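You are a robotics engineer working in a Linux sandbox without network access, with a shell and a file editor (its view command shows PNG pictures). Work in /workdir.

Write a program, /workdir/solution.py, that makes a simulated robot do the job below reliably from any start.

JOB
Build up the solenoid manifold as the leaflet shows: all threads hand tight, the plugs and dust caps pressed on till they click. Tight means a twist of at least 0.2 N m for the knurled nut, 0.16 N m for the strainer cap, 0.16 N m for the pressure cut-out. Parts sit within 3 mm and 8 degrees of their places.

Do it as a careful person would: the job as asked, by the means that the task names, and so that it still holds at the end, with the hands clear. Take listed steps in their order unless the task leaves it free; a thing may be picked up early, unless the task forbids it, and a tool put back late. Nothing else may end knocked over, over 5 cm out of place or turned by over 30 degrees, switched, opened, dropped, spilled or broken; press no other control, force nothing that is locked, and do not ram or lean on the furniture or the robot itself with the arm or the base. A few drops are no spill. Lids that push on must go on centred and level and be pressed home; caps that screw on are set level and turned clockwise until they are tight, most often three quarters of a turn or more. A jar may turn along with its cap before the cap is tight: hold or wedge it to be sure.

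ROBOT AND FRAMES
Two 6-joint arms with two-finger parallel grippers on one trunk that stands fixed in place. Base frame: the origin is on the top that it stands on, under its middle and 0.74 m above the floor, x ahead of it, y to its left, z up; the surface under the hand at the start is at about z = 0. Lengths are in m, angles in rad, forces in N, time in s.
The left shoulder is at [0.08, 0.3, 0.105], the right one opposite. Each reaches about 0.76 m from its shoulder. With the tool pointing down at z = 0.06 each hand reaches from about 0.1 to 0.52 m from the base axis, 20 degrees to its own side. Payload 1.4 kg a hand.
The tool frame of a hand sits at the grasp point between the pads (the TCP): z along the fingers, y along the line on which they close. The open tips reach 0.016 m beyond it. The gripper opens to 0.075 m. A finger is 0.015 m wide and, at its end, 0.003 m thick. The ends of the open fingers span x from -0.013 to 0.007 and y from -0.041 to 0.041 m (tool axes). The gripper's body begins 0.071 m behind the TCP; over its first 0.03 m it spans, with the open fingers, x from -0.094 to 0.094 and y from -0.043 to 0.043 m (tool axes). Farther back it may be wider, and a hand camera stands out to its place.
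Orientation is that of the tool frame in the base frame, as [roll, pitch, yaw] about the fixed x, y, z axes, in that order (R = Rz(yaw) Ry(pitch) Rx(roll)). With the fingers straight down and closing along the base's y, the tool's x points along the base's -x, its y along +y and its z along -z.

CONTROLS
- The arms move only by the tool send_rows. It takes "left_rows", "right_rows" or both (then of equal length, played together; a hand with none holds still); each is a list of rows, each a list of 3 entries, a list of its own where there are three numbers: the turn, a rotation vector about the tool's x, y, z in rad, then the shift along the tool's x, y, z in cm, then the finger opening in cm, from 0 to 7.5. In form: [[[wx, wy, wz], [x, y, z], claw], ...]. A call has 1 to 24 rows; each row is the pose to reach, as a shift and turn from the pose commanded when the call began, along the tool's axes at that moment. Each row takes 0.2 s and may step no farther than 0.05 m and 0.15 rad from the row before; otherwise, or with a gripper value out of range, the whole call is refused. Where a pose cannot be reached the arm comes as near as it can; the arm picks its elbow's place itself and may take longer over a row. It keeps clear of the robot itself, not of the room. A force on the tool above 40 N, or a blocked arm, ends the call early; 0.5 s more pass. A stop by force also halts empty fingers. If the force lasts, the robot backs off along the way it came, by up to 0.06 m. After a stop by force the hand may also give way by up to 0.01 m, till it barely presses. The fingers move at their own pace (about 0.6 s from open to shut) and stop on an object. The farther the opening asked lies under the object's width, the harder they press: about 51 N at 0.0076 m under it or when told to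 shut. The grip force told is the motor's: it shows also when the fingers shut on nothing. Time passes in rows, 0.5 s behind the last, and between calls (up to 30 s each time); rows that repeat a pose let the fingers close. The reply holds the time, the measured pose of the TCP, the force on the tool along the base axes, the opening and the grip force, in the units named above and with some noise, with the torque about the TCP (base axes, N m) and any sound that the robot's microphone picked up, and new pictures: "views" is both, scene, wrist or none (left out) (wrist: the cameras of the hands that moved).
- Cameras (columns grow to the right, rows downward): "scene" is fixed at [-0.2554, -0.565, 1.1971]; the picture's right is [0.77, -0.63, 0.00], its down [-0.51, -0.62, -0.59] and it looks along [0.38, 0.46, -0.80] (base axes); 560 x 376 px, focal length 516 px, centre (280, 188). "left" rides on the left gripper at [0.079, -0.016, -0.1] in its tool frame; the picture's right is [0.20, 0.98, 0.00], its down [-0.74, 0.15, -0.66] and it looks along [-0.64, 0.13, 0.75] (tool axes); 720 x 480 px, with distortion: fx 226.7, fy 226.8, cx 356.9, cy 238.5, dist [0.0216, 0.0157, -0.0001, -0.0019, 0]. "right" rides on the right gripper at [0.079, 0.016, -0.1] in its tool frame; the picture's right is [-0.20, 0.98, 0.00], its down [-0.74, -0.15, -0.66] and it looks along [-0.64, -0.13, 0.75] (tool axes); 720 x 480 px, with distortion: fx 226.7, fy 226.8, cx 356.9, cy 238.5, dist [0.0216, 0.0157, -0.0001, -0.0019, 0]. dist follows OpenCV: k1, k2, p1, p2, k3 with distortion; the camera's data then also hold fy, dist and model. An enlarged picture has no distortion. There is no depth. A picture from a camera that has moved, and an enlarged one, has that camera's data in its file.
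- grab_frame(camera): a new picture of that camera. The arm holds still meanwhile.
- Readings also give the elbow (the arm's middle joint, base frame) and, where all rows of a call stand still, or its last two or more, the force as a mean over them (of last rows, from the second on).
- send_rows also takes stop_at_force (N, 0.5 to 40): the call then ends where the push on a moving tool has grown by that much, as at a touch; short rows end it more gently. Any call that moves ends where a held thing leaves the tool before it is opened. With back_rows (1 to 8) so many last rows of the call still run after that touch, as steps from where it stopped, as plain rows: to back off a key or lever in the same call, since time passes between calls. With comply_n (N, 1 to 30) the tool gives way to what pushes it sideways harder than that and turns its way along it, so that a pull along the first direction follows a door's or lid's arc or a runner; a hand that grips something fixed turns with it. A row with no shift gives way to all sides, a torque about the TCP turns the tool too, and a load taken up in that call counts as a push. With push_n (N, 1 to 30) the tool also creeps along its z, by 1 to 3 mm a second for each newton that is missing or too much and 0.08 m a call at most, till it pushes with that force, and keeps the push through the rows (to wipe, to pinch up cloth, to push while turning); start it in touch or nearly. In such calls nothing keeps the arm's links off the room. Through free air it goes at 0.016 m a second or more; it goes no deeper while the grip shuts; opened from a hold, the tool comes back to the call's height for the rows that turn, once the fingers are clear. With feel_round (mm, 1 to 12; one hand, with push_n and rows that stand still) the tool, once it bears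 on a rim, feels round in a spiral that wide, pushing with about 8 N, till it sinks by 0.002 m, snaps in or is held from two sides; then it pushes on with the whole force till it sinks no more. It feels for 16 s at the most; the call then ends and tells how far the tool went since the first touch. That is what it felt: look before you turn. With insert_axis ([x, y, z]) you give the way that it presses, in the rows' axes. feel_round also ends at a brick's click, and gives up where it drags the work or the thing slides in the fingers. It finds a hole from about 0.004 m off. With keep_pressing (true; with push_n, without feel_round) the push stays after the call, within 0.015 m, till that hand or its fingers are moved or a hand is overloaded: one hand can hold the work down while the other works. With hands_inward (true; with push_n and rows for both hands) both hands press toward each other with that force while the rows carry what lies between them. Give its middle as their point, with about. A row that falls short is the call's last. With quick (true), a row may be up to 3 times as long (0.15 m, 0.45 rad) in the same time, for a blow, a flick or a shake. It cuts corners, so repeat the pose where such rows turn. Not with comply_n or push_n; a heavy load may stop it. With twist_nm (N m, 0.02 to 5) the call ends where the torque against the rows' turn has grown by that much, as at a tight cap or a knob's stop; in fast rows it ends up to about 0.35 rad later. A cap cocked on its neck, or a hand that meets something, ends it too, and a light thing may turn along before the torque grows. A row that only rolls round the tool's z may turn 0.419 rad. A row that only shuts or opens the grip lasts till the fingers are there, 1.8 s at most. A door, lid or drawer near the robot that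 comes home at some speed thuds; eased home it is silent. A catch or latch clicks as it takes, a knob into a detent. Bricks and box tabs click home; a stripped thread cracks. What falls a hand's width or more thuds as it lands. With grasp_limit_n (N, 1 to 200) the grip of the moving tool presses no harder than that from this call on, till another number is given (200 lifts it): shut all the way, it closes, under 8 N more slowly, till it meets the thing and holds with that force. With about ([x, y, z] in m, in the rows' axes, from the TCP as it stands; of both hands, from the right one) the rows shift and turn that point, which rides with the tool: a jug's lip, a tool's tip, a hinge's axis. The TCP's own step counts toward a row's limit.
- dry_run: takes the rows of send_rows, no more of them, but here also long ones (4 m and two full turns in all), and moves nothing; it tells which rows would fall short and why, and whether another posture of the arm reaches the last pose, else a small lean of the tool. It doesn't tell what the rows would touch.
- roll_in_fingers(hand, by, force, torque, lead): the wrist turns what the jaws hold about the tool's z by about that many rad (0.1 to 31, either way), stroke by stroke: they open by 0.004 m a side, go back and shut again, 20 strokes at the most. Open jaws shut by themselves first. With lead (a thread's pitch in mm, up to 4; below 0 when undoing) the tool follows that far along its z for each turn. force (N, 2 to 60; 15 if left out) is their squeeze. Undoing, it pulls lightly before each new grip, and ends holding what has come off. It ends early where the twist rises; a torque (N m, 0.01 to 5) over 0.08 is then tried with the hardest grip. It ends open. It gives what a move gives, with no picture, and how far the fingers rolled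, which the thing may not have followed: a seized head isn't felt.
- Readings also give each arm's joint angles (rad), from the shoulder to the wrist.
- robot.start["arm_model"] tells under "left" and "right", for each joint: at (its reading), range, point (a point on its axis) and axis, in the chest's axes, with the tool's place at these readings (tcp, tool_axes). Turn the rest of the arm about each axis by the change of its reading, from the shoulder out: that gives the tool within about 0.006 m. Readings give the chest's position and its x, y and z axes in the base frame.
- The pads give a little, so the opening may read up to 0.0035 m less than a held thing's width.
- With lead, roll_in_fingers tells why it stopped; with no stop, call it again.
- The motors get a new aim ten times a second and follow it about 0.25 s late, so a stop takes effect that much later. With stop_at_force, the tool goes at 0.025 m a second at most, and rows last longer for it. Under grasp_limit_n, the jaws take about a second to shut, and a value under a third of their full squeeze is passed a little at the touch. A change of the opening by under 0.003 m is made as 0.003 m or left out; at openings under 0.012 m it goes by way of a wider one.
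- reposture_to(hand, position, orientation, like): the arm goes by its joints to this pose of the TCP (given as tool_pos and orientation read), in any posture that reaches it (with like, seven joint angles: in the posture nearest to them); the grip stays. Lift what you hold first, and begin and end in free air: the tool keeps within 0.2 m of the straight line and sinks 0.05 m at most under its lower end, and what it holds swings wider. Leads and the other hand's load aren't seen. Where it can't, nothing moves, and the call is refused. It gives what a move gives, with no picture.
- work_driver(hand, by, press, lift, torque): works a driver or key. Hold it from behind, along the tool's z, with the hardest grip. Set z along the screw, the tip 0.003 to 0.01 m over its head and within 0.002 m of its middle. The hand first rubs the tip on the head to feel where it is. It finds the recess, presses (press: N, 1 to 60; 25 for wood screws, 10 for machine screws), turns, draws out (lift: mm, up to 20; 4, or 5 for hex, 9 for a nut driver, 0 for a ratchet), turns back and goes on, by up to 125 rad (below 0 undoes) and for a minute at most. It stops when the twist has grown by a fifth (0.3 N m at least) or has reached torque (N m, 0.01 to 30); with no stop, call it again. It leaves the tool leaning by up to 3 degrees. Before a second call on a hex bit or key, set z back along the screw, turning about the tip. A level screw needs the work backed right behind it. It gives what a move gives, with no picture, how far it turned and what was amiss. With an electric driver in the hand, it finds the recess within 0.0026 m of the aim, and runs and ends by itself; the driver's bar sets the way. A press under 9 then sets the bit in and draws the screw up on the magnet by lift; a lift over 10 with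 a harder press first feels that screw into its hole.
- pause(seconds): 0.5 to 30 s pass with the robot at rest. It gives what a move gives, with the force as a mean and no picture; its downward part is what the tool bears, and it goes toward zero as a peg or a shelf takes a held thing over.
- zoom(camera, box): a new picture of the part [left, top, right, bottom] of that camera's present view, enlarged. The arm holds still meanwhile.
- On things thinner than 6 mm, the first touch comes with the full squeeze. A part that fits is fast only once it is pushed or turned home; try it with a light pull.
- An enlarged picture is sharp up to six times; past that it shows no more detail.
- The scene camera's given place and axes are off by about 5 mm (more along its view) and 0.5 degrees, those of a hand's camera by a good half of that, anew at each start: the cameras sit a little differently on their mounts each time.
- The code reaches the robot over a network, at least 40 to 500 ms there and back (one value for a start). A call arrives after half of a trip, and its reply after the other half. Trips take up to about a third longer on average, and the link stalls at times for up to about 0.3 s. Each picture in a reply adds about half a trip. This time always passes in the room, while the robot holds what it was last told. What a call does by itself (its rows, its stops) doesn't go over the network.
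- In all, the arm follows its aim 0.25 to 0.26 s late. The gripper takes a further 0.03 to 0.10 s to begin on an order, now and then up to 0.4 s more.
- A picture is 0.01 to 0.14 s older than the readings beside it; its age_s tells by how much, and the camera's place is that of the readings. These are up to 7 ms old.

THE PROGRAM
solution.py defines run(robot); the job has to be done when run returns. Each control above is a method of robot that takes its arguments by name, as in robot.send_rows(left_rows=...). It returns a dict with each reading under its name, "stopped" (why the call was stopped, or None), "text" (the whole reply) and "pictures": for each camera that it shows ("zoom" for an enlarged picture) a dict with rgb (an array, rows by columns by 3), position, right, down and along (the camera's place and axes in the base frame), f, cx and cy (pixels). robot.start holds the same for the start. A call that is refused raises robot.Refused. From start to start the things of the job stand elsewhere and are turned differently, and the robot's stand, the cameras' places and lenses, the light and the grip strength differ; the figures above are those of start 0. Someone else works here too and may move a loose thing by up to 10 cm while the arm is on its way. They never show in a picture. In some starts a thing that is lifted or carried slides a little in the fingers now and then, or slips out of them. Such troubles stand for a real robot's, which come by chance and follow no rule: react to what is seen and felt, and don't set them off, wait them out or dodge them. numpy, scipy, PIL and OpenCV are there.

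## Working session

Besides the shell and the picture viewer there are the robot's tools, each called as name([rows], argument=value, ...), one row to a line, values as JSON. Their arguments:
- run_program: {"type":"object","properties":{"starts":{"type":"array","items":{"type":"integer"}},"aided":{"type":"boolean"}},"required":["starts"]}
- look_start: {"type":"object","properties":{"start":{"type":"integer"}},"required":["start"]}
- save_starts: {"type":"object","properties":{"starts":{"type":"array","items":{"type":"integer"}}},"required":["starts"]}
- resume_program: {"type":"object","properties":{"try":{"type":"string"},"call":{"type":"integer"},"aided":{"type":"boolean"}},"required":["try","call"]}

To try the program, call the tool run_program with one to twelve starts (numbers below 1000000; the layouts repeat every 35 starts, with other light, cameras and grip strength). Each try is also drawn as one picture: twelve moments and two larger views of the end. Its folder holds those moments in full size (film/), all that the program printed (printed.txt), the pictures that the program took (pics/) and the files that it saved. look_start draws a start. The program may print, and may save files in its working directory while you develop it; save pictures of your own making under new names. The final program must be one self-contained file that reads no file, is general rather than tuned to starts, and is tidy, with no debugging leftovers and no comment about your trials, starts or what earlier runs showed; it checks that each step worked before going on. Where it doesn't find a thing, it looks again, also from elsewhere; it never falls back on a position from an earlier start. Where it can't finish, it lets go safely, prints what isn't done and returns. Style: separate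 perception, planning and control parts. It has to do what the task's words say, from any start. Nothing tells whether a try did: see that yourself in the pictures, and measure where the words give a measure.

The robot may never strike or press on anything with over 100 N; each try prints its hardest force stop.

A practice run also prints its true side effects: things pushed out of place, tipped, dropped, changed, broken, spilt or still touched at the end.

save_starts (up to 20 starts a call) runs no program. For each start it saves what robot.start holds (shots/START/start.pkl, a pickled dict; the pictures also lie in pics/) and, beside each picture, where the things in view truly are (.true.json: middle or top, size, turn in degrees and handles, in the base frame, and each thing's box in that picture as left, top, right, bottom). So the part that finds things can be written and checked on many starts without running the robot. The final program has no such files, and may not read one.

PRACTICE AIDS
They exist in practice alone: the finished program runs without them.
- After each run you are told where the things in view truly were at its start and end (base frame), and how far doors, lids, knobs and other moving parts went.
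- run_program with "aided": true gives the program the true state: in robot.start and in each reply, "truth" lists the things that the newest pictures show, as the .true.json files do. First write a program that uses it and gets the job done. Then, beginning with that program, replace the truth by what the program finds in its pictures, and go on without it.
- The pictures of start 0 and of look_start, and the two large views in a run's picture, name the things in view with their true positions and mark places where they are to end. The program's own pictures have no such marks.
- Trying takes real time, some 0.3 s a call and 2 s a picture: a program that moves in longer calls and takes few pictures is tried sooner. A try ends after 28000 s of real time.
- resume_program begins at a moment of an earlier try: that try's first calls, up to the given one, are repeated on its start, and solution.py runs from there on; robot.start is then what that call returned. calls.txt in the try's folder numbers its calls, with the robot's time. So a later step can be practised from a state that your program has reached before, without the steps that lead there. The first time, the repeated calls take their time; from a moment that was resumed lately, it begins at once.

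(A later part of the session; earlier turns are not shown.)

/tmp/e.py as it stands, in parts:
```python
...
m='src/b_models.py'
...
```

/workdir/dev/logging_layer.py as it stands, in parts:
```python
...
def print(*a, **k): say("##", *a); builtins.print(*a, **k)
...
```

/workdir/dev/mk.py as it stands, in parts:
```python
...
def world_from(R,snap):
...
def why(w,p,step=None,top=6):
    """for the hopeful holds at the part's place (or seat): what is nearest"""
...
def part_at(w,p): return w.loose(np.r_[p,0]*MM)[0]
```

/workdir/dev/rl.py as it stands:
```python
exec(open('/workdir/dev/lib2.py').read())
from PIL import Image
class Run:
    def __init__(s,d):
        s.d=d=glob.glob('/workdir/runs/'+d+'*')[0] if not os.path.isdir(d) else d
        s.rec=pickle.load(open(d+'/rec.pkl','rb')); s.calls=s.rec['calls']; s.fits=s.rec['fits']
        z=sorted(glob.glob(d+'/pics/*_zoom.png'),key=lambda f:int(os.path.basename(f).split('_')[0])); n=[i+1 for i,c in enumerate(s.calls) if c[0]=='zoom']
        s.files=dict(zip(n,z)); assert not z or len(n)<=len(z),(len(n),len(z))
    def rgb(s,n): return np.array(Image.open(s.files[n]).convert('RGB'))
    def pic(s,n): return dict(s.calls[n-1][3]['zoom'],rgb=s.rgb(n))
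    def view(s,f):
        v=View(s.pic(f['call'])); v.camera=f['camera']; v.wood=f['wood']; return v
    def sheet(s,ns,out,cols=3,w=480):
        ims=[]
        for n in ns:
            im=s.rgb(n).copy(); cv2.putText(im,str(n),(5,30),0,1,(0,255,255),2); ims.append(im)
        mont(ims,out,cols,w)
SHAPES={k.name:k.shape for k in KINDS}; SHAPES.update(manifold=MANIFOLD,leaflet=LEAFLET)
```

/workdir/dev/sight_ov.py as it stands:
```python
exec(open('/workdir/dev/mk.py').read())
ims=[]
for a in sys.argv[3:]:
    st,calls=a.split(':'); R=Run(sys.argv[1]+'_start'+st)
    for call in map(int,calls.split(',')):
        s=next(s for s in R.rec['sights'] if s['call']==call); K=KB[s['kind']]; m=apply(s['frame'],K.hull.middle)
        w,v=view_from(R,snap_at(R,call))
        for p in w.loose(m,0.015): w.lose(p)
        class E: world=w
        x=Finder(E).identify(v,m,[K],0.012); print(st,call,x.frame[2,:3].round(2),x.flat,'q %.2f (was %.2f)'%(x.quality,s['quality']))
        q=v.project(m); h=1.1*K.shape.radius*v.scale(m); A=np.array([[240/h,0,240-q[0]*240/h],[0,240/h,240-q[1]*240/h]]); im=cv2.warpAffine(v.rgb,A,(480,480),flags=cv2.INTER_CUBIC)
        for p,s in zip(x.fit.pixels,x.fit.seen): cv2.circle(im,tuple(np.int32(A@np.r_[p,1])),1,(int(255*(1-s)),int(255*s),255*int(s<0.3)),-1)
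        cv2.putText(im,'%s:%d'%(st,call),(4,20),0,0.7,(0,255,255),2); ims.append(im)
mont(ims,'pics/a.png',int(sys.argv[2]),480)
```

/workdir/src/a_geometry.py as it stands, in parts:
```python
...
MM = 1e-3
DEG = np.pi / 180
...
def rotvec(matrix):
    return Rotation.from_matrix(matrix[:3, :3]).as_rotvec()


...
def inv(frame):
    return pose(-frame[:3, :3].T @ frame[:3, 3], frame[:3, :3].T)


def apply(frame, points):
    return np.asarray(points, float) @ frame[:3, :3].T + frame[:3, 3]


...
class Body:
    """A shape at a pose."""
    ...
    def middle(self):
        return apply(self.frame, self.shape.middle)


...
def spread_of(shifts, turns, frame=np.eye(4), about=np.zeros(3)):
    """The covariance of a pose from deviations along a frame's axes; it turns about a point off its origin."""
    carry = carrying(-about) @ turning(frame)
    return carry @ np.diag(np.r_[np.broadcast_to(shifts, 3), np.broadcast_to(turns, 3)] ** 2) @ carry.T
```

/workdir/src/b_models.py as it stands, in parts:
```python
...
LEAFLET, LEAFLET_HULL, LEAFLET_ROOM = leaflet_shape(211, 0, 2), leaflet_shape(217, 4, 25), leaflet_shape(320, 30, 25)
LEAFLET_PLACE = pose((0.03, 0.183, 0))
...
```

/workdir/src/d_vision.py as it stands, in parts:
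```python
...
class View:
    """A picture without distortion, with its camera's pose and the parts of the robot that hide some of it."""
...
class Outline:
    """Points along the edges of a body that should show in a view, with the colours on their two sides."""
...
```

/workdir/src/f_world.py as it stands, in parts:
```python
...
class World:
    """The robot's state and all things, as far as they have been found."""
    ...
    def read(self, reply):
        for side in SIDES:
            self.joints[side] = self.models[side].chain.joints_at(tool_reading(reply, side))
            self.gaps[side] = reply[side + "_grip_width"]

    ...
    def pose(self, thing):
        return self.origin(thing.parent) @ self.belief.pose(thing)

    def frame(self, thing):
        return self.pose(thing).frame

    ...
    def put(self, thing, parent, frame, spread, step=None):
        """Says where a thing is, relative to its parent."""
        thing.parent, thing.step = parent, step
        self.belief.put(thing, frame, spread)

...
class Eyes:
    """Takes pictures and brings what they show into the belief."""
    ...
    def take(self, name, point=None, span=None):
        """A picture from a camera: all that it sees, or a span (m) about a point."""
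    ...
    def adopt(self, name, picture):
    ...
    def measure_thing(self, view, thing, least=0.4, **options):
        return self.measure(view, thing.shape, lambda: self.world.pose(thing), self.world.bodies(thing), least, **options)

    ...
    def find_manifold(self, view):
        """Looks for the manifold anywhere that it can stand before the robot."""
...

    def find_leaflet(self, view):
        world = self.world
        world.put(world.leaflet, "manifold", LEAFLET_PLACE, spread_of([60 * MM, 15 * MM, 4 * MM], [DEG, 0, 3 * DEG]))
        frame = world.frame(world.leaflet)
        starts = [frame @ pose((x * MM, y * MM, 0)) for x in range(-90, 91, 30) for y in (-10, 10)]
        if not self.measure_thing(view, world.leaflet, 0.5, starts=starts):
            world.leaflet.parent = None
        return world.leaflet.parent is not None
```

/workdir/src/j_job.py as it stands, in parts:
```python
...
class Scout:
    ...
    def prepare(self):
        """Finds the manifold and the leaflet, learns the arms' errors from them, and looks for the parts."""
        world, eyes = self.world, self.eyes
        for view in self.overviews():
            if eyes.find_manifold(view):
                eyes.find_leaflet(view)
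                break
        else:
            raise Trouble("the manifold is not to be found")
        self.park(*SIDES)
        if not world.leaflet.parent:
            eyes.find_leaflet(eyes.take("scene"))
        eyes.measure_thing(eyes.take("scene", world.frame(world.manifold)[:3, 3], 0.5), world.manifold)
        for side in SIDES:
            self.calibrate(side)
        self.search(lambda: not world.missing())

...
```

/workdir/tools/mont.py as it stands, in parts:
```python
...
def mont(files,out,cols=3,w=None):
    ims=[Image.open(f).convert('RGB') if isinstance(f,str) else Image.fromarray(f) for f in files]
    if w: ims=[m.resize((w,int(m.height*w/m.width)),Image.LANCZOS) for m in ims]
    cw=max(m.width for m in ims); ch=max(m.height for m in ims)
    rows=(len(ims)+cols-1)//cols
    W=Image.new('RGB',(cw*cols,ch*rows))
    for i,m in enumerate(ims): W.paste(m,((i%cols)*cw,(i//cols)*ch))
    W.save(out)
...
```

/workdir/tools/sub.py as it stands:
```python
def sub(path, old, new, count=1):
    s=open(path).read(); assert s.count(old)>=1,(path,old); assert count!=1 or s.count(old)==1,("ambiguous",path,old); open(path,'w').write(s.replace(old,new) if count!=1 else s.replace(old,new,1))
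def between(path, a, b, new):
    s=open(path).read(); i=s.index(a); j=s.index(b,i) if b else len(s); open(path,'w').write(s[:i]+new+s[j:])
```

View /workdir/pics/a.png

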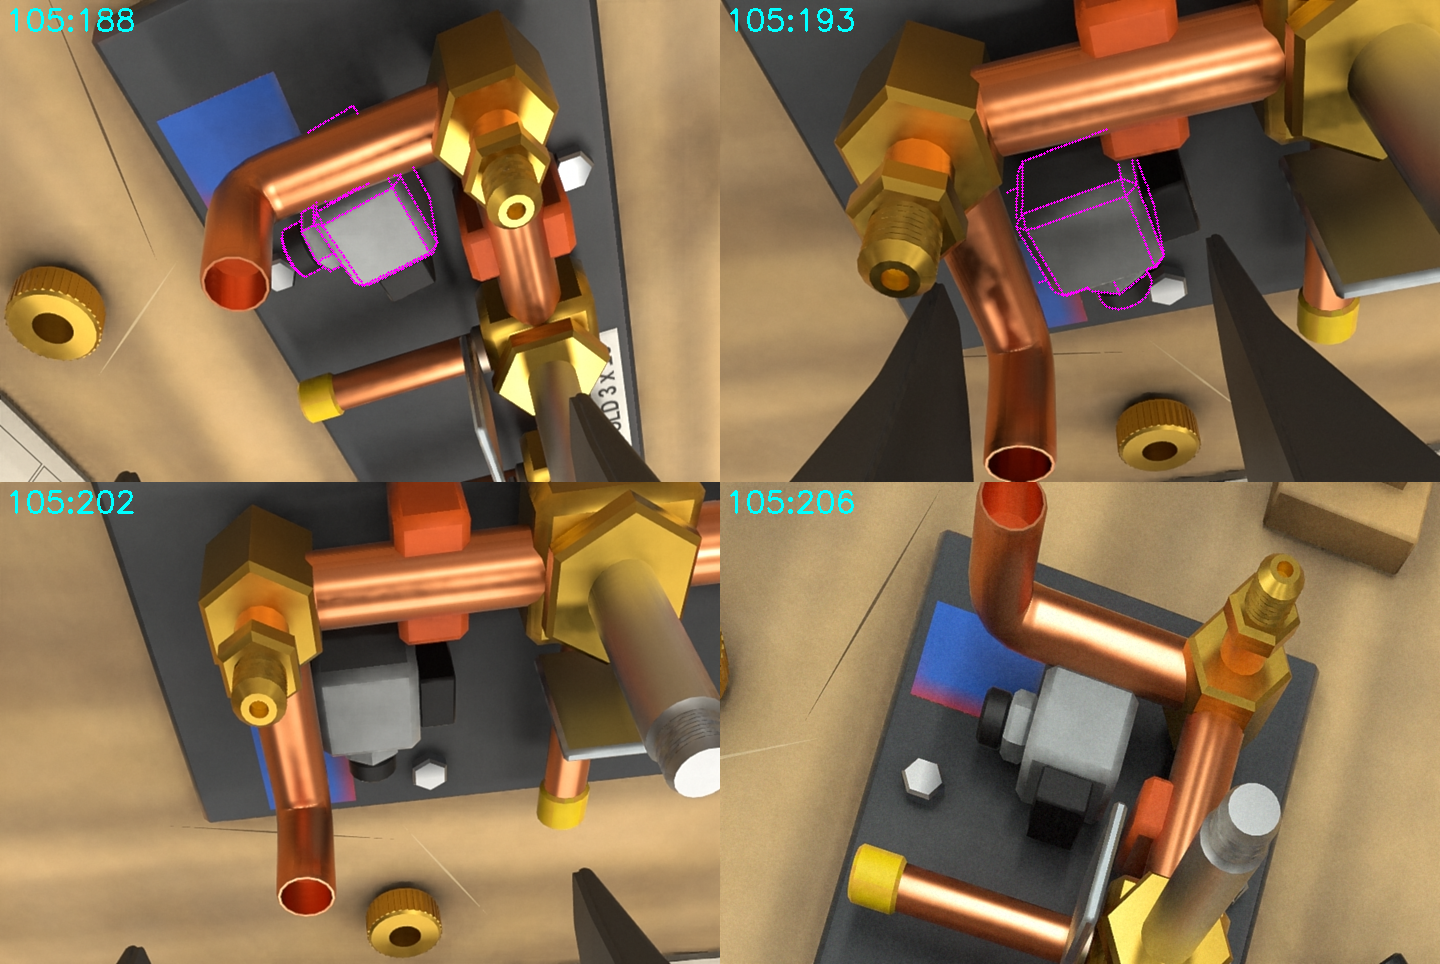

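```bash
cd /workdir && grep -n "cand.*seal ring" runs/038_start108/log.txt | awk '{print}' | grep "5[678][0-9]\. *4[456][0-9]" | head -8; python3 - <<'P'
exec(open('/workdir/dev/mk.py').read())
R=Run('/workdir/runs/038_start108'); w=world_from(R,R.rec['end']); p=part_at(w,(575,459)); why(w,p)
last=None
for n,c in enumerate(R.calls):
    T=c[2].get('truth'); T=T['things'] if isinstance(T,dict) else T
    for t in T or []:
        if 'ring' in t['name'] and t['centre'][0]>0.45 and t['centre']!=last: print(n+1,t['centre']); last=t['centre']
print(apply(inv(w.frame(w.manifold)),w.middle(p))/MM, w.frame(w.manifold)[:3,3])
P
sed -n 155,185p src/b_models.py; grep -l "" runs/0[23]*_start{3,38,73}/log.txt 2>/dev/null
```

```text
235:    cand 112 [576. 462.] seal ring up [0. 0. 1.] m485 q0.42  cpu 1.1
1203:    cand 549 [573. 459.] seal ring up [0. 0. 1.] m495 q0.36  cpu 1.3
1448:    cand 678 [576. 462.] seal ring up [0. 0. 1.] m389 q0.41  cpu 0.7
1547:    cand 737 [576. 462.] seal ring up [0. 0. 1.] m475 q0.39  cpu 1.3
1596:    cand 765 [573. 459.] seal ring up [0. 0. 1.] m501 q0.37  cpu 1.5
1666:    cand 805 [576. 459.] seal ring up [0. 0. 1.] m504 q0.36  cpu 1.3
1801:    cand 872 [579. 459.] seal ring up [0. 0. 1.] m402 q0.50  cpu 1.5
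1814:    cand 876 [576. 460.] seal ring up [0. 0. 1.] m326 q0.45  cpu 0.7
seal ring [574. 461.   4.] hopeful 33
   l w23 tilt -45 J [-0.45  0.73  1.36  0.51  0.97 -0.8 ] apart -21.5 above 1.2 ('arm', 0)
   l w23 tilt -45 J [-0.47  0.88  1.06  0.87  0.86 -1.13] apart -21.7 above 1.3 ('arm', 0)
   l w23 tilt -45 J [-0.41  0.63  1.55  0.26  1.13 -0.51] apart -22.7 above 1.2 ('arm', 0)
   l w23 tilt -38 J [-0.41  0.79  1.2   0.69  1.08 -0.81] apart -24.6 above 1.6 ('arm', 0)
   l w23 tilt -45 J [-0.36  0.57  1.66  0.11  1.34 -0.25] apart -25.1 above 1.2 ('arm', 0)
   l w23 tilt -38 J [-0.38  0.7   1.37  0.49  1.22 -0.53] apart -25.2 above 1.6 ('arm', 0)
6 [0.575, 0.459, 0.004]
[-264.471   210.5027    4.0045] [ 0.3416  0.2155 -0.    ]
         *[Step(PLUG, (0, -39), "press", 77, 75, 69, base=coil) for coil in COIL_STEPS]]

# What stands at a fixed place beside the manifold: the plug holder, the cans, the rail, and the floor round the bench.
HOLDER = Shape([block((-95, 95), (-22, 22), (0, 13), WOOD, at=(319, -26, 0)),
                *[block((-14.5, 14.5), (-13, 13), (13, 21), WOOD, at=(319 + x, -26, 0)) for x in (-64, 0, 64)]])
BACKGROUND = Shape([rod(50, 0, 260, ANY, at=(-505, 323, 0), sides=8), rod(50, 0, 260, ANY, at=(-610, 332, 0), sides=8),
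                    block((-1500, 1500), (385, 1500), (0, 60), ANY), block((-1500, 1500), (440, 1500), (0, 300), ANY)])
FLOOR = Shape([block((-2500, -680), (-1500, 400), (-1, 0), ANY), block((680, 2500), (-1500, 400), (-1, 0), ANY),
               block((-700, 700), (-1500, -395), (-1, 0), ANY)])


def leaflet_shape(half_width, ahead, foot):
    """The leaning board about the middle of its lower edge, and the foot behind it."""
    board = [block((-half_width, half_width), (-ahead, 2), (0, 299 + ahead), LIGHT),
             block((-200, 200), (-0.1, 0), (10, 287), ANY, sharp=False)]
    return Shape([*[solid.moved(pose(4 * MM * Z, -30.5 * DEG * X)) for solid in board],
                  block((-half_width, half_width), (20, 190), (0, foot), ANY, sharp=False)])


LEAFLET, LEAFLET_HULL, LEAFLET_ROOM = leaflet_shape(211, 0, 2), leaflet_shape(217, 4, 25), leaflet_shape(320, 30, 25)
LEAFLET_PLACE = pose((0.03, 0.183, 0))

# Where the manifold and the leaflet may stand before the robot, as long as they have not been found.
UNEXPLORED = Shape([block((200, 900), (-600, 600), (0, 106), ANY), block((520, 900), (-600, 600), (0, 300), ANY)])


def capsule(start, end, radius):
    """A solid round a line between two points."""
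    start, line = np.array(start, float), np.subtract(end, start)
    length = np.linalg.norm(line)
    return lathe([(0.6 * radius, -radius), (radius, -0.4 * radius), (radius, length + 0.4 * radius),
runs/022_start3/log.txt
runs/024_start3/log.txt
runs/027_start3/log.txt
runs/034_start38/log.txt
runs/036_start73/log.txt
```

```bash
cd /workdir && sed -n 1,150p src/h_planning.py
```

```text
# =====================================================================================================================
# Planning: free paths, places to look from, and the grasps and stopovers that bring a part to its seat
# =====================================================================================================================

FOLDED = np.array([0, -0.1, 1.6, 1.3, np.pi / 2, 0])
PARKED = FOLDED + [-1.0, 0, 0, 0, 0, 0]
SWEEP = np.array([0.45, 0.45, 0.4, 0.28, 0.22, 0.14])  # The most that any part of the hand moves per radian of a joint.
HOVER = 45 * MM


def swept(turns):
    """About how far (m) the hand moves when the joints turn by these angles."""
    return np.linalg.norm(turns * SWEEP, axis=-1)


def guard_distances(world, tools):
    """How far, at each of the tool poses, the hand stays outside the zones that the robot guards round its feet."""
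    centres = GUARDED_BEADS[:, :3] @ tools[:, :3, :3].transpose(0, 2, 1) + tools[:, None, :3, 3]
    zones = [Body(GUARDED, model.foot) for model in world.models.values()]
    apart = clearances(zones, centres.reshape(-1, 3), np.tile(GUARDED_BEADS[:, 3], len(tools)), 0.04)
    return apart.reshape(len(tools), -1).min(1)


class Space:
    """The room in which one arm moves, with its hand at an opening and perhaps a part in it."""

    UNKNOWN_PARTS = 30 * MM  # Paths keep this much farther from the bench, where parts may lie unseen.

    def __init__(self, world, side, gap, without=None, parked=False, extra=()):
        self.world, self.model = world, world.models[side]
        self.obstacles = [*world.obstacles(side, without, parked), *extra]
        self.gap, self.load, self.margin = gap, np.zeros((0, 4)), 0.02 + min(0.03, 2 * world.tool_doubt(side))
        if held := world.held(side):
            corners = apply(world.belief.values[held], held.kind.hull.corners)
            self.load = np.c_[corners, np.full(len(corners), 1 * MM)]

    def distances(self, joints, gap, loaded, most):
        """For rows of joint readings, how near the arm comes to the bench and how near to anything else."""
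        links, tools = self.model.links(joints)
        hand = np.r_[hand_beads(round(gap / MM), self.model.camera_y), self.load[:len(self.load) * loaded]]
        groups = [(tools, hand), *[(links[:, link], spheres) for link, spheres in LIMB_BEADS.items()]]
        centres = np.concatenate([spheres[:, :3] @ frames[:, :3, :3].transpose(0, 2, 1) + frames[:, None, :3, 3]
                                  for frames, spheres in groups], axis=1)
        radii = np.concatenate([spheres[:, 3] for _, spheres in groups])
        apart = clearances(self.obstacles, centres.reshape(-1, 3), np.tile(radii, len(joints)), most)
        apart = apart.reshape(len(joints), -1).min(1)
        # The robot keeps its hand, as wide as when open, off its own shoulder and upper arm.
        hand = hand_beads(round(WIDEST / MM), self.model.camera_y)
        for link, (start, end, radius) in ((0, ((0, 0, 0), (0, 0, 100), 48)), (1, LIMBS[1][0])):
            frames = np.linalg.inv(links[:, link]) @ tools
            local = (hand[:, :3] @ frames[:, :3, :3].transpose(0, 2, 1) + frames[:, None, :3, 3]) / MM
            own = (np.linalg.norm(local - np.clip(local, start, end), axis=2) - radius) * MM - hand[:, 3]
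            apart = np.minimum(apart, own.min(1))
        return (centres[..., 2] - radii).min(1), apart

    def clearance(self, joints):
        """The room that rows of postures leave for travelling."""
        above, apart = self.distances(joints, self.gap, True, self.margin + 0.02)
        guarded = guard_distances(self.world, self.model.chain.forward(joints)) + self.margin - 15 * MM
        return np.min([above - self.UNKNOWN_PARTS, apart, guarded], axis=0)

    @staticmethod
    def along(path, pace):
        """Postures along a path of joint waypoints, at most a pace (m) apart, and how far along each lies."""
        lengths = np.r_[0, np.cumsum(swept(np.diff(path, axis=0)))]
        marks = np.linspace(0, lengths[-1], 2 + int(lengths[-1] / pace))
        return np.array([np.interp(marks, lengths, column) for column in np.transpose(path)]).T, marks

    def passable(self, path, ends, rooms, growth):
        """Whether a path keeps a clearance that grows, from the room at two end postures, with the distance from them."""
        for pace in (0.06, 0.008):
            joints = self.along(path, pace)[0]
            needed = (rooms + growth * swept(joints[:, None] - ends)).min(1) - 2 * MM
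            if (self.clearance(joints) < np.minimum(needed, self.margin)).any():
                return False
        return True

    def exits(self, joints):
        """Ways out of a posture into the open: straight up, toward the folded posture, or both."""
        tool = self.model.links(joints[None])[1][0]
        lifted, room = self.model.inverse(np.array([shifted(tool, height * Z) for height in (0.025, 0.05, 0.08)]))
        for way in ([joints, *lifted[:count]] for count in range(4) if (room[:count] > 0.01).all()):
            folded = np.r_[way[-1][0], FOLDED[1:5], way[-1][5]]
            yield way
            yield from ([*way, way[-1] + share * (folded - way[-1])] for share in (0.25, 0.5, 1))

    def route(self, start, goal):
        """A free path of joint waypoints, or None."""
        ends = np.array([start, goal])
        passable = functools.partial(self.passable, ends=ends, rooms=self.clearance(ends))
        paths = [np.array([*out, *back[::-1]]) for out in self.exits(start) for back in list(self.exits(goal))]
        for path in sorted(paths, key=lambda path: swept(np.diff(path, axis=0)).sum() + 0.01 * len(path))[:150]:
            if passable(path, growth=0.12):
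                return path
        for growth in (0.08, 0.02):
            if path := self.explore(start, goal, functools.partial(passable, growth=growth)):
                return path
        return None

    def explore(self, start, goal, passable):
        """Grows a tree of free steps from either end until the two meet, and cuts the corners of that path."""
        trees, (low, high) = ([[start]], [[goal]]), (self.model.chain.limits + [0.03, -0.03]).T

        def nearest(tree, posture):
            return tree[swept(np.array([way[-1] for way in tree]) - posture).argmin()]

        for turn in range(700):
            tree, other = trees[turn % 2], trees[1 - turn % 2]
            centre = tree[RANDOM.integers(len(tree))][-1]
            aim = centre + RANDOM.random() ** 2 * (RANDOM.random() * (FOLDED - centre) + RANDOM.normal(size=6) * 0.1 / SWEEP)
            way = nearest(tree, aim)
            ahead = np.clip(way[-1] + (aim - way[-1]) * min(1, 0.08 / swept(aim - way[-1])), low, high)
            if passable([way[-1], ahead]):
                tree.append([*way, ahead])
                if passable([ahead, nearest(other, ahead)[-1]]):
                    rest, path = (tree[-1] + nearest(other, ahead)[::-1])[::-1 if turn % 2 else 1][1:], [start]
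                    while rest:
                        far = next(k for k in range(len(rest))[::-1] if not k or passable([path[-1], rest[k]]))
                        rest, path = rest[far + 1:], [*path, rest[far]]
                    return path
        return None


def looking_poses(point, distances, pitches=(-30, -15, 0, 15, 30, 45)):
    """Tool poses that have a point a little beyond the finger tips, where the hand's camera sees it."""
    return np.array([pose(point, rot(yaw * DEG * Z) @ rot(pitch * DEG * Y) @ TOOL_DOWN) @ pose(-distance * Z)
                     for yaw in range(0, 360, 15) for pitch in pitches for distance in distances])


def viewpoints(world, side, point, distances, near, without=None):
    """Postures from which a hand's camera has a free and steep view of a point, the nearest to a posture first."""
    space, model = Space(world, side, WIDEST, parked=True), world.models[side]
    tools = looking_poses(point, distances)
    joints, room = model.inverse(tools)
    eyes = (tools @ model.mount)[:, :3, 3]
    steepness = unit(eyes - point)[:, 2]
    costs = swept(joints - near) + 0.3 * np.maximum(0.8 - steepness, 0)
    bodies = [*world.bodies(without), *world.arm_bodies(other_side(side), PARKED)]
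    marks = point + 0.012 * np.array([0 * Z, X, Y, -X, -Y])
    partly_hidden = []
    for k in np.argsort(costs):
        if room[k] > 0.04 and steepness[k] > 0.55 and space.clearance(joints[[k]])[0] > space.margin - 0.01:
            shown = cast(bodies, eyes[k], unit(marks - eyes[k]))[0] > np.linalg.norm(marks - eyes[k], axis=1) - 0.012
            if shown.all():
                yield joints[k]
            elif shown[0]:
                partly_hidden.append((costs[k] - shown.sum(), k))
    yield from (joints[k] for _, k in sorted(partly_hidden))
```

```bash
cd /workdir && python3 dev/sight_ov.py 038 2 108:112,549,872,876; cat > /tmp/t.py <<'P'
exec(open('/workdir/dev/mk.py').read())
for d in ('038_start108','027_start3','034_start38'):
    R=Run('/workdir/runs/'+d); w=world_from(R,R.rec['end']); print(d,w.leaflet.parent, w.leaflet.parent and (w.belief.values[w.leaflet][:3,3]/MM).round())
P
python3 /tmp/t.py; grep "leaflet" runs/038_start108/log.txt; echo;  grep -h "fit.*leaflet" runs/0{27,33,38}_*/log.txt | awk '{print $4}' | sort | tr '\n' ' '; grep "plan seal" runs/027_start3/log.txt | cut -c1-150
```

```text
108 112 [0. 0. 1.] True q 0.40 (was 0.42)
108 549 [0. 0. 1.] True q 0.37 (was 0.36)
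108 872 [0. 0. 1.] True q 0.53 (was 0.50)
108 876 [0. 0. 1.] True q 0.48 (was 0.45)
038_start108 None None
027_start3 manifold [ 32. 159.  -0.]
034_start38 manifold [ 36. 179.  -6.]
    fit scene leaflet q0.38 n179 s2.5 | -6.1 77.7 0.6 -0.0 -0.1 1.0
    fit scene leaflet q0.37 n216 s1.0 | -8.0 11.3 1.9 -0.0 -0.0 2.4

q0.37 q0.38 q0.41 q0.77 q0.79 q0.88 q0.90 q0.93 q0.94 q0.94 q0.94 q0.94 q0.95 q0.95 q0.96 q0.96 q0.96 q0.97 q0.97 q0.97 q0.97 q0.97 q0.97 q0.97 q0.97 q0.97 q0.98 q0.98 q0.98 q0.98 q0.98 q0.98 q0.98 q0.99 q0.99 q0.99 q1.00 q1.00   plan seal ring cpu 0.4 l(0.272 0.466) t0 o9 c1.3 | l(0.345 0.290) t0 o4 c0.8
  plan seal ring cpu 0.3 l(0.272 0.466) t0 o9 c0.7 | l(0.345 0.290) t0 o4 c0.8
  plan seal ring cpu 0.1 l(0.345 0.290) t0 o4 c0.8
  plan seal ring cpu 0.2 l(0.568 0.470) t14 o9 c2.7 | l(0.333 0.213) t15 o4 c2.6
  plan seal ring cpu 0.2 l(0.571 0.466) t15 o9 c2.0 | l(0.333 0.213) t15 o4 c2.6
  plan seal ring cpu 0.1 l(0.333 0.213) t14 o4 c2.0
  plan seal ring cpu 0.1 l(0.334 0.214) t14 o4 c2.3
  plan seal ring cpu 0.3 l(0.314 0.602) t0 o9 c1.4 | l(0.333 0.146) t0 o4 c0.8
  plan seal ring cpu 0.2 l(0.314 0.601) t0 o9 c0.7 | l(0.333 0.146) t0 o4 c0.8
  plan seal ring cpu 0.1 l(0.332 0.146) t0 o4 c0.9
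  plan seal ring cpu 0.1 l(0.332 0.146) t0 o4 c0.8
  plan seal ring cpu 0.7 l(0.249 0.255) t0 o9 c1.7
  plan seal ring cpu 1.3 l(0.249 0.249) t7 o9 c1.2 | l(0.328 0.144) t7 o4 c1.7
  plan seal ring cpu 0.9 l(0.316 0.605) t0 o9 c1.6 | l(0.330 0.144) t0 o4 c1.8
  plan seal ring cpu 0.6 l(0.316 0.604) t0 o9 c0.9 | l(0.330 0.144) t0 o4 c1.8
  plan seal ring cpu 0.1 l(0.330 0.144) t0 o4 c1.4
```

View /workdir/pics/a.png

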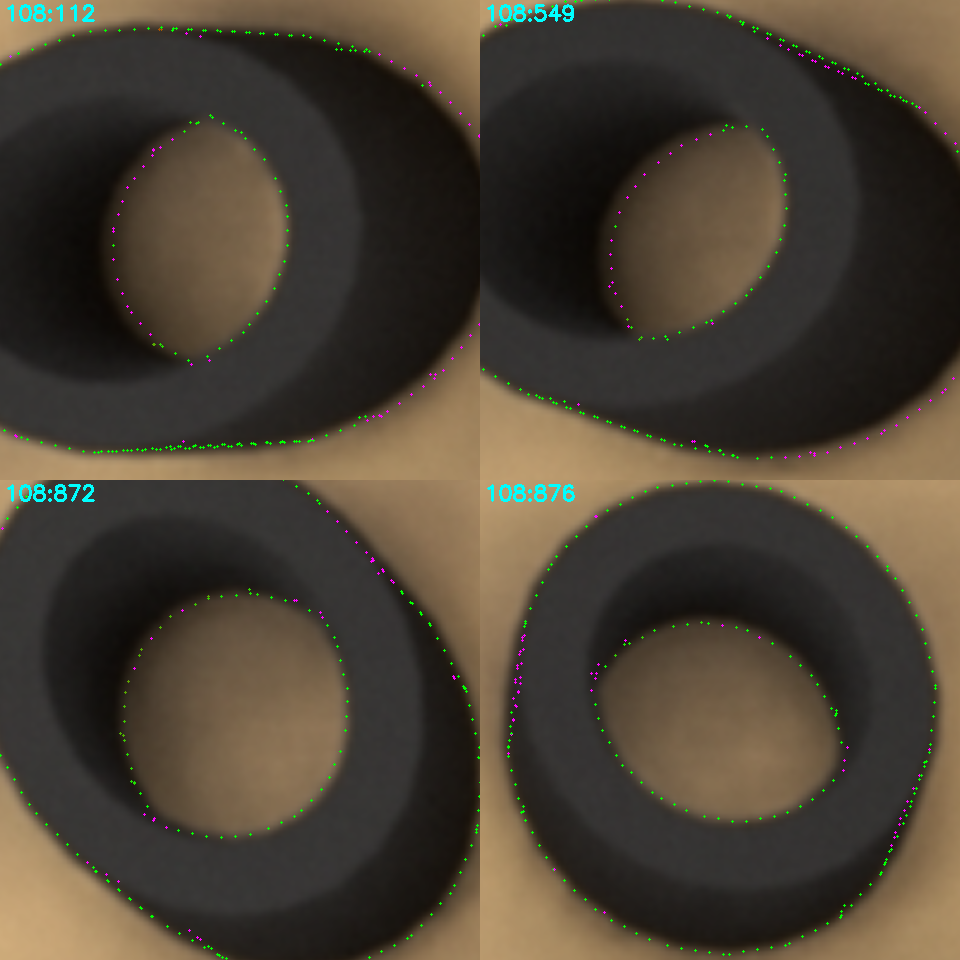

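```bash
cd /workdir && grep -l "leaflet q0.41" runs/0{27,33,38}_*/log.txt; head -16 runs/038_start108/log.txt | cut -c1-110; python3 - <<'P'
exec(open('/workdir/dev/mk.py').read())
R=Run('/workdir/runs/038_start108'); ims=[]
for f in [f for f in R.fits if f['shape']=='leaflet']:
    pic=R.rec['start']['pictures']['scene'] if f['call']==0 else R.pic(f['call'])
    v=View(pic); v.camera=f['camera']; v.robot=[]; im=cv2.resize(pic['rgb'],None,fx=2,fy=2)
    for q in Outline(v,Body(LEAFLET,f['frame']),[]).pixels: cv2.circle(im,(int(q[0]*2),int(q[1]*2)),1,(255,0,255),-1)
    ims.append(im)
mont(ims,'/workdir/pics/a.png',2,750)
P
```

```text
runs/027_start3/log.txt
    fit scene manifold q0.77 n533 s0.2 | -0.5 10.4 -2.1 -0.1 0.0 -0.1
    fit scene leaflet q0.38 n179 s2.5 | -6.1 77.7 0.6 -0.0 -0.1 1.0
[1 4s] send l 11  gap 75.1 g 0.1 F [1.1, 1.5, 0.5] T [0.0, -0.02, -0.03]  
    arrive [4. 2. 2. 1. 2. 0.] cpu 0.1
[2 7s] send r 11  gap 75.1 g 0.1 F [0.7, -1.1, 1.9] T [0.0, 0.01, 0.0]  
    arrive [ 3.  9. -6.  5. -1. -2.] cpu 0.0
[3] zoom scene
    fit scene leaflet q0.37 n216 s1.0 | -8.0 11.3 1.9 -0.0 -0.0 2.4
[4] zoom scene
    fit scene manifold q0.76 n1755 s0.3 | 0.7 0.4 -0.8 -0.1 -0.0 -0.0
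[5 12s] send l 15 {'grasp_limit_n': 50} gap 75.1 g 0.1 F [-0.3, 1.3, 0.4] T [0.04, 0.01, -0.03]  
    arrive [-1.  8. -3. -6.  6. -2.] cpu 0.0
[6] zoom left
    fit left fingers q0.34 n154 s0.4 | 0.5 -1.6 -0.1 -0.1 -0.0 -0.0
    fit left manifold q0.69 n1523 s3.3 | -21.7 11.6 -4.5 2.1 1.6 0.2
[7 14s] send l 5 {'grasp_limit_n': 50} gap 75.1 g 0.1 F [-1.1, -0.4, -0.4] T [0.0, 0.04, 0.05]  
```

View /workdir/pics/a.png

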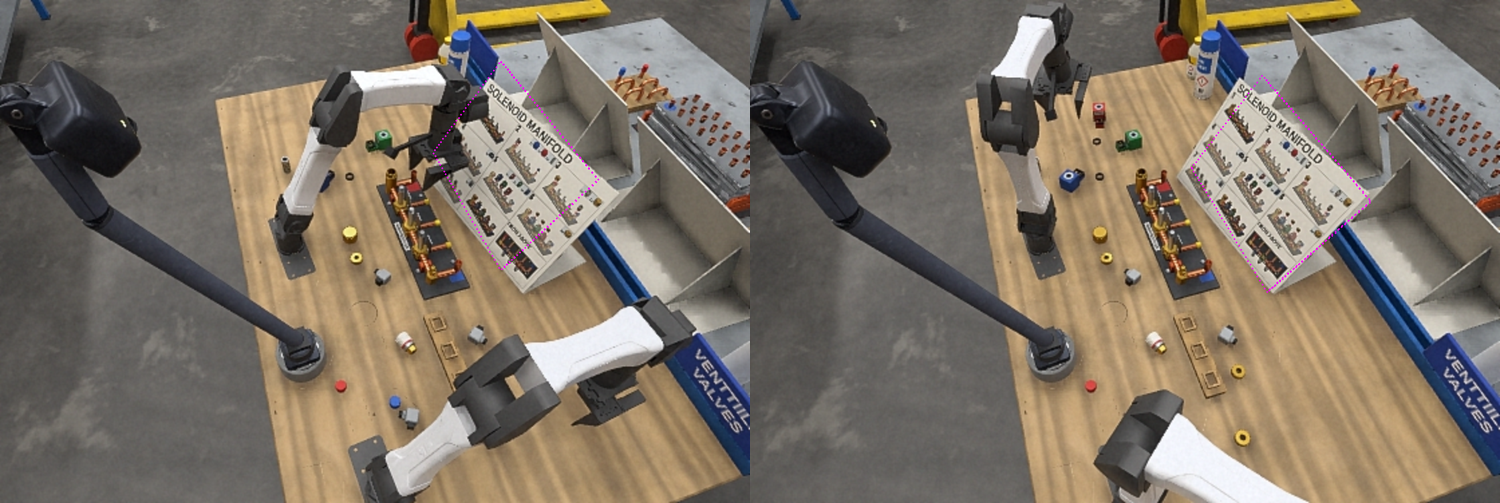

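```bash
cd /workdir && ls shots | tr '\n' ' '; ls shots/3 shots/3/pics; python3 - <<'P'
exec(open('/workdir/dev/mk.py').read())
T=json.load(open(glob.glob('/workdir/shots/3/pics/*scene*true.json')[0])); T=T['things'] if isinstance(T,dict) else T
print([t['name'] for t in T])
seen={}
for d in sorted(glob.glob('/workdir/runs/027_*')+glob.glob('/workdir/runs/03[3478]_*')):
    R=Run(d); f=[f for f in R.fits if f['shape']=='leaflet'][-1]; m=[f for f in R.fits if f['shape']=='manifold'][0]
    r=inv(m['frame'])@f['frame']; seen.setdefault(int(d.split('start')[1])%35,[]).append('%s q%.2f'%(np.r_[r[:3,3]/MM,rotvec(r)[[0,2]]/DEG].round().astype(int),f['quality']))
for k in sorted(seen): print(k,*seen[k])
P
```

```text
0 1 10 11 12 13 14 15 16 17 18 19 2 3 4 5 6 7 8 9 shots/3:
pics
start.pkl

shots/3/pics:
000_left.json
000_left.png
000_left.true.json
000_right.json
000_right.png
000_right.true.json
000_scene.json
000_scene.png
000_scene.true.json
['seal ring', 'valve coil', 'seal ring', 'valve coil', 'seal ring', 'valve coil', 'mesh strainer', 'knurled nut', 'coil plug', 'coil plug', 'knurled nut', 'coil plug', 'strainer cap', 'pressure cut-out', 'dust cap', 'dust cap']
0 [  0 186   8   0  -1] q0.97 [  3 180   9   0  -1] q0.97
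1 [ 14 177  11   0  -3] q0.98 [ 24 171  16   0  -3] q0.97 [ 12 179   3   1  -3] q0.96
2 [-51 178   3   0  -3] q0.98 [-50 177   3   0  -4] q0.90 [-53 175   5   1  -3] q0.97 [-50 177   8   0  -3] q0.97
3 [ 33 159   1   1  10] q0.93 [ 36 181  -8  -1   6] q0.62 [ 20 175   4   0   2] q0.37
4 [ -4 178   8   0   4] q0.97 [  1 175   6   0   4] q1.00 [ -1 175  11   1   4] q0.96
5 [ 16 165   8   0  -1] q0.95 [ 16 164  11   0  -1] q0.97 [ 16 164  11   0  -1] q0.97 [ 20 161  13   0  -1] q0.97
6 [  6 178  12   0   0] q0.98 [  7 180  11   0   0] q0.98 [ 13 183   6   0   0] q0.97
7 [116 167   4   0  -2] q0.96 [126 157  13   0  -2] q0.90 [120 161   9   0  -2] q0.94
8 [ 11 152  -8   1  -1] q0.77 [ -4 147  -1   0  -1] q0.99 [ -4 147  -1   0  -1] q0.99 [ -3 145   0   0   0] q0.97
9 [ 85 183   8   0   4] q0.97 [ 74 175  15   0   4] q0.94
10 [ 16 165   4  -1   1] q0.88
11 [ -2 184  10  -1   1] q0.97 [ -2 184  10  -1   1] q0.97
12 [-29 176   9   0  -4] q0.98 [-23 172  15   1  -4] q0.99
13 [ 43 151  14   1   4] q0.95 [ 35 164  -2   1   4] q0.79
14 [ 48 187   6   0   0] q0.98 [ 48 187   6   0   0] q0.98 [ 48 187   6   0   0] q0.98
15 [ 69 174   6   0  -3] q1.00 [ 69 174   6   0  -3] q1.00
16 [ 39 174  12   0  -5] q0.98
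17 [-40 149   6   0   9] q0.99 [-40 149   6   0   9] q0.99 [-32 154   6  -1   8] q0.94
18 [  8 175   4   0   1] q0.94
19 [ -3 167  12   0  -4] q0.98 [ -3 167  12   0  -4] q0.98 [ -3 167  12   0  -4] q0.98 [-10 174   9   0  -4] q0.90
```

```bash
cd /workdir && python3 - <<'P'
import sys; sys.path.insert(0,'tools')
from sub import *
between('src/f_world.py','    def find_leaflet(',None,'''    def find_leaflet(self, view, least):
        """Looks for the leaflet behind the manifold, unless it has been found; it has to fit with a least quality."""
        world = self.world
        if not world.leaflet.parent:
            world.put(world.leaflet, "manifold", LEAFLET_PLACE, spread_of([70 * MM, 20 * MM, 4 * MM], [DEG, 0, 8 * DEG]))
            starts = [world.frame(world.leaflet) @ pose((x * MM, y * MM, 0), yaw * DEG * Z)
                      for x, y, yaw in itertools.product(range(-140, 141, 35), (-20, 0, 20), range(-12, 13, 4))]
            if not self.measure_thing(view, world.leaflet, least, starts=starts):
                world.leaflet.parent = None
''')
sub('src/b_models.py','LEAFLET_PLACE = pose((0.03, 0.183, 0))','LEAFLET_PLACE = pose((0.02, 0.172, 0))')
sub('src/j_job.py','''                eyes.find_leaflet(view)
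''','''                eyes.find_leaflet(view, 0.85)
''')
sub('src/j_job.py','''        if not world.leaflet.parent:
            eyes.find_leaflet(eyes.take("scene"))
''','''        for least in (0.75, 0.5):
            eyes.find_leaflet(eyes.take("scene"), least)
''')
P
cat > dev/leaf_test.py <<'P'
exec(open('/workdir/dev/mk.py').read())
class Rb: pass
for d in sorted(glob.glob('/workdir/runs/027_*')+glob.glob('/workdir/runs/03[348]_*'),key=lambda d:int(d.split('start')[1])%35):
    R=Run(d); rb=Rb(); rb.start=R.rec['start']; w=World(rb.start); e=Eyes(rb,w); q=[]
    e.note=lambda view,shape,best,*a: q.append(best.quality)
    v=e.adopt('scene',rb.start['pictures']['scene']); e.find_manifold(v); t=time.time(); e.find_leaflet(v,0.3); r=w.belief.values[w.leaflet]
    print(int(d.split('start')[1])%35,'q%.2f'%q[-1],np.r_[r[:3,3]/MM,rotvec(r)[[2]]/DEG].round().astype(int),'%.0fs'%(time.time()-t),end='; ',flush=True)
P
timeout 570 python3 dev/leaf_test.py
```

```text
0 q0.98 [ -5 188   3  -1] 4s; 0 q0.97 [ -2 184   3  -1] 4s; 1 q0.98 [ 12 179   2  -3] 4s; 1 q0.96 [ 14 180   2  -3] 4s; 1 q0.97 [ 17 176   3  -3] 4s; 2 q0.98 [-51 178   0  -3] 4s; 2 q0.97 [-48 178   1  -3] 4s; 2 q0.90 [-48 177   1  -4] 4s; 3 q0.84 [ 31 152   3  11] 4s; 3 q0.90 [ 27 151   2  11] 4s; 3 q0.85 [ 31 152   2  11] 4s; 4 q0.97 [ -5 177   1   4] 4s; 4 q0.96 [ -3 176   2   4] 4s; 4 q1.00 [ -4 176   3   4] 4s; 5 q0.95 [ 14 164   1  -1] 4s; 5 q0.98 [ 14 164   2  -1] 4s; 5 q0.97 [ 15 164   3  -1] 4s; 6 q0.98 [ 12 181   3   0] 4s; 6 q0.98 [ 15 183   2   0] 4s; 6 q0.98 [ 13 181   3   0] 4s; 7 q0.97 [114 167   0  -2] 5s; 7 q0.94 [113 167   2  -2] 4s; 8 q0.76 [  3 147  -2   0] 5s; 8 q0.96 [ -3 145   0   0] 5s; 8 q0.99 [ -4 147   0  -1] 4s; 9 q0.97 [ 87 184   3   4] 5s; 9 q0.94 [ 84 181   4   4] 5s; 10 q0.88 [ 15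 166   1   1] 4s; 11 q0.97 [ -2 186   2   1] 5s; 12 q0.98 [-32 178   3  -4] 5s; 12 q0.99 [-30 176   4  -4] 5s; 13 q0.95 [ 34 159   4   4] 5s; 13 q0.79 [ 36 161  -2   4] 5s; 14 q0.98 [ 52 187   2   0] 5s; 14 q0.98 [ 52 187   2   0] 5s; 15 q1.00 [ 61 180   3  -3] 5s; 16 q0.97 [ 36 177   2  -4] 5s; 17 q0.98 [-31 153   4   9] 5s; 17 q0.98 [-31 153   4   9] 5s; 17 q0.94 [-29 154   1   8] 5s; 18 q0.94 [  3 179   3   1] 5s; 19 q0.98 [ -7 172   3  -4] 5s; 19 q0.98 [ -7 172   3  -4] 5s; 19 q0.90 [ -3 177   2  -4] 4s; 
```

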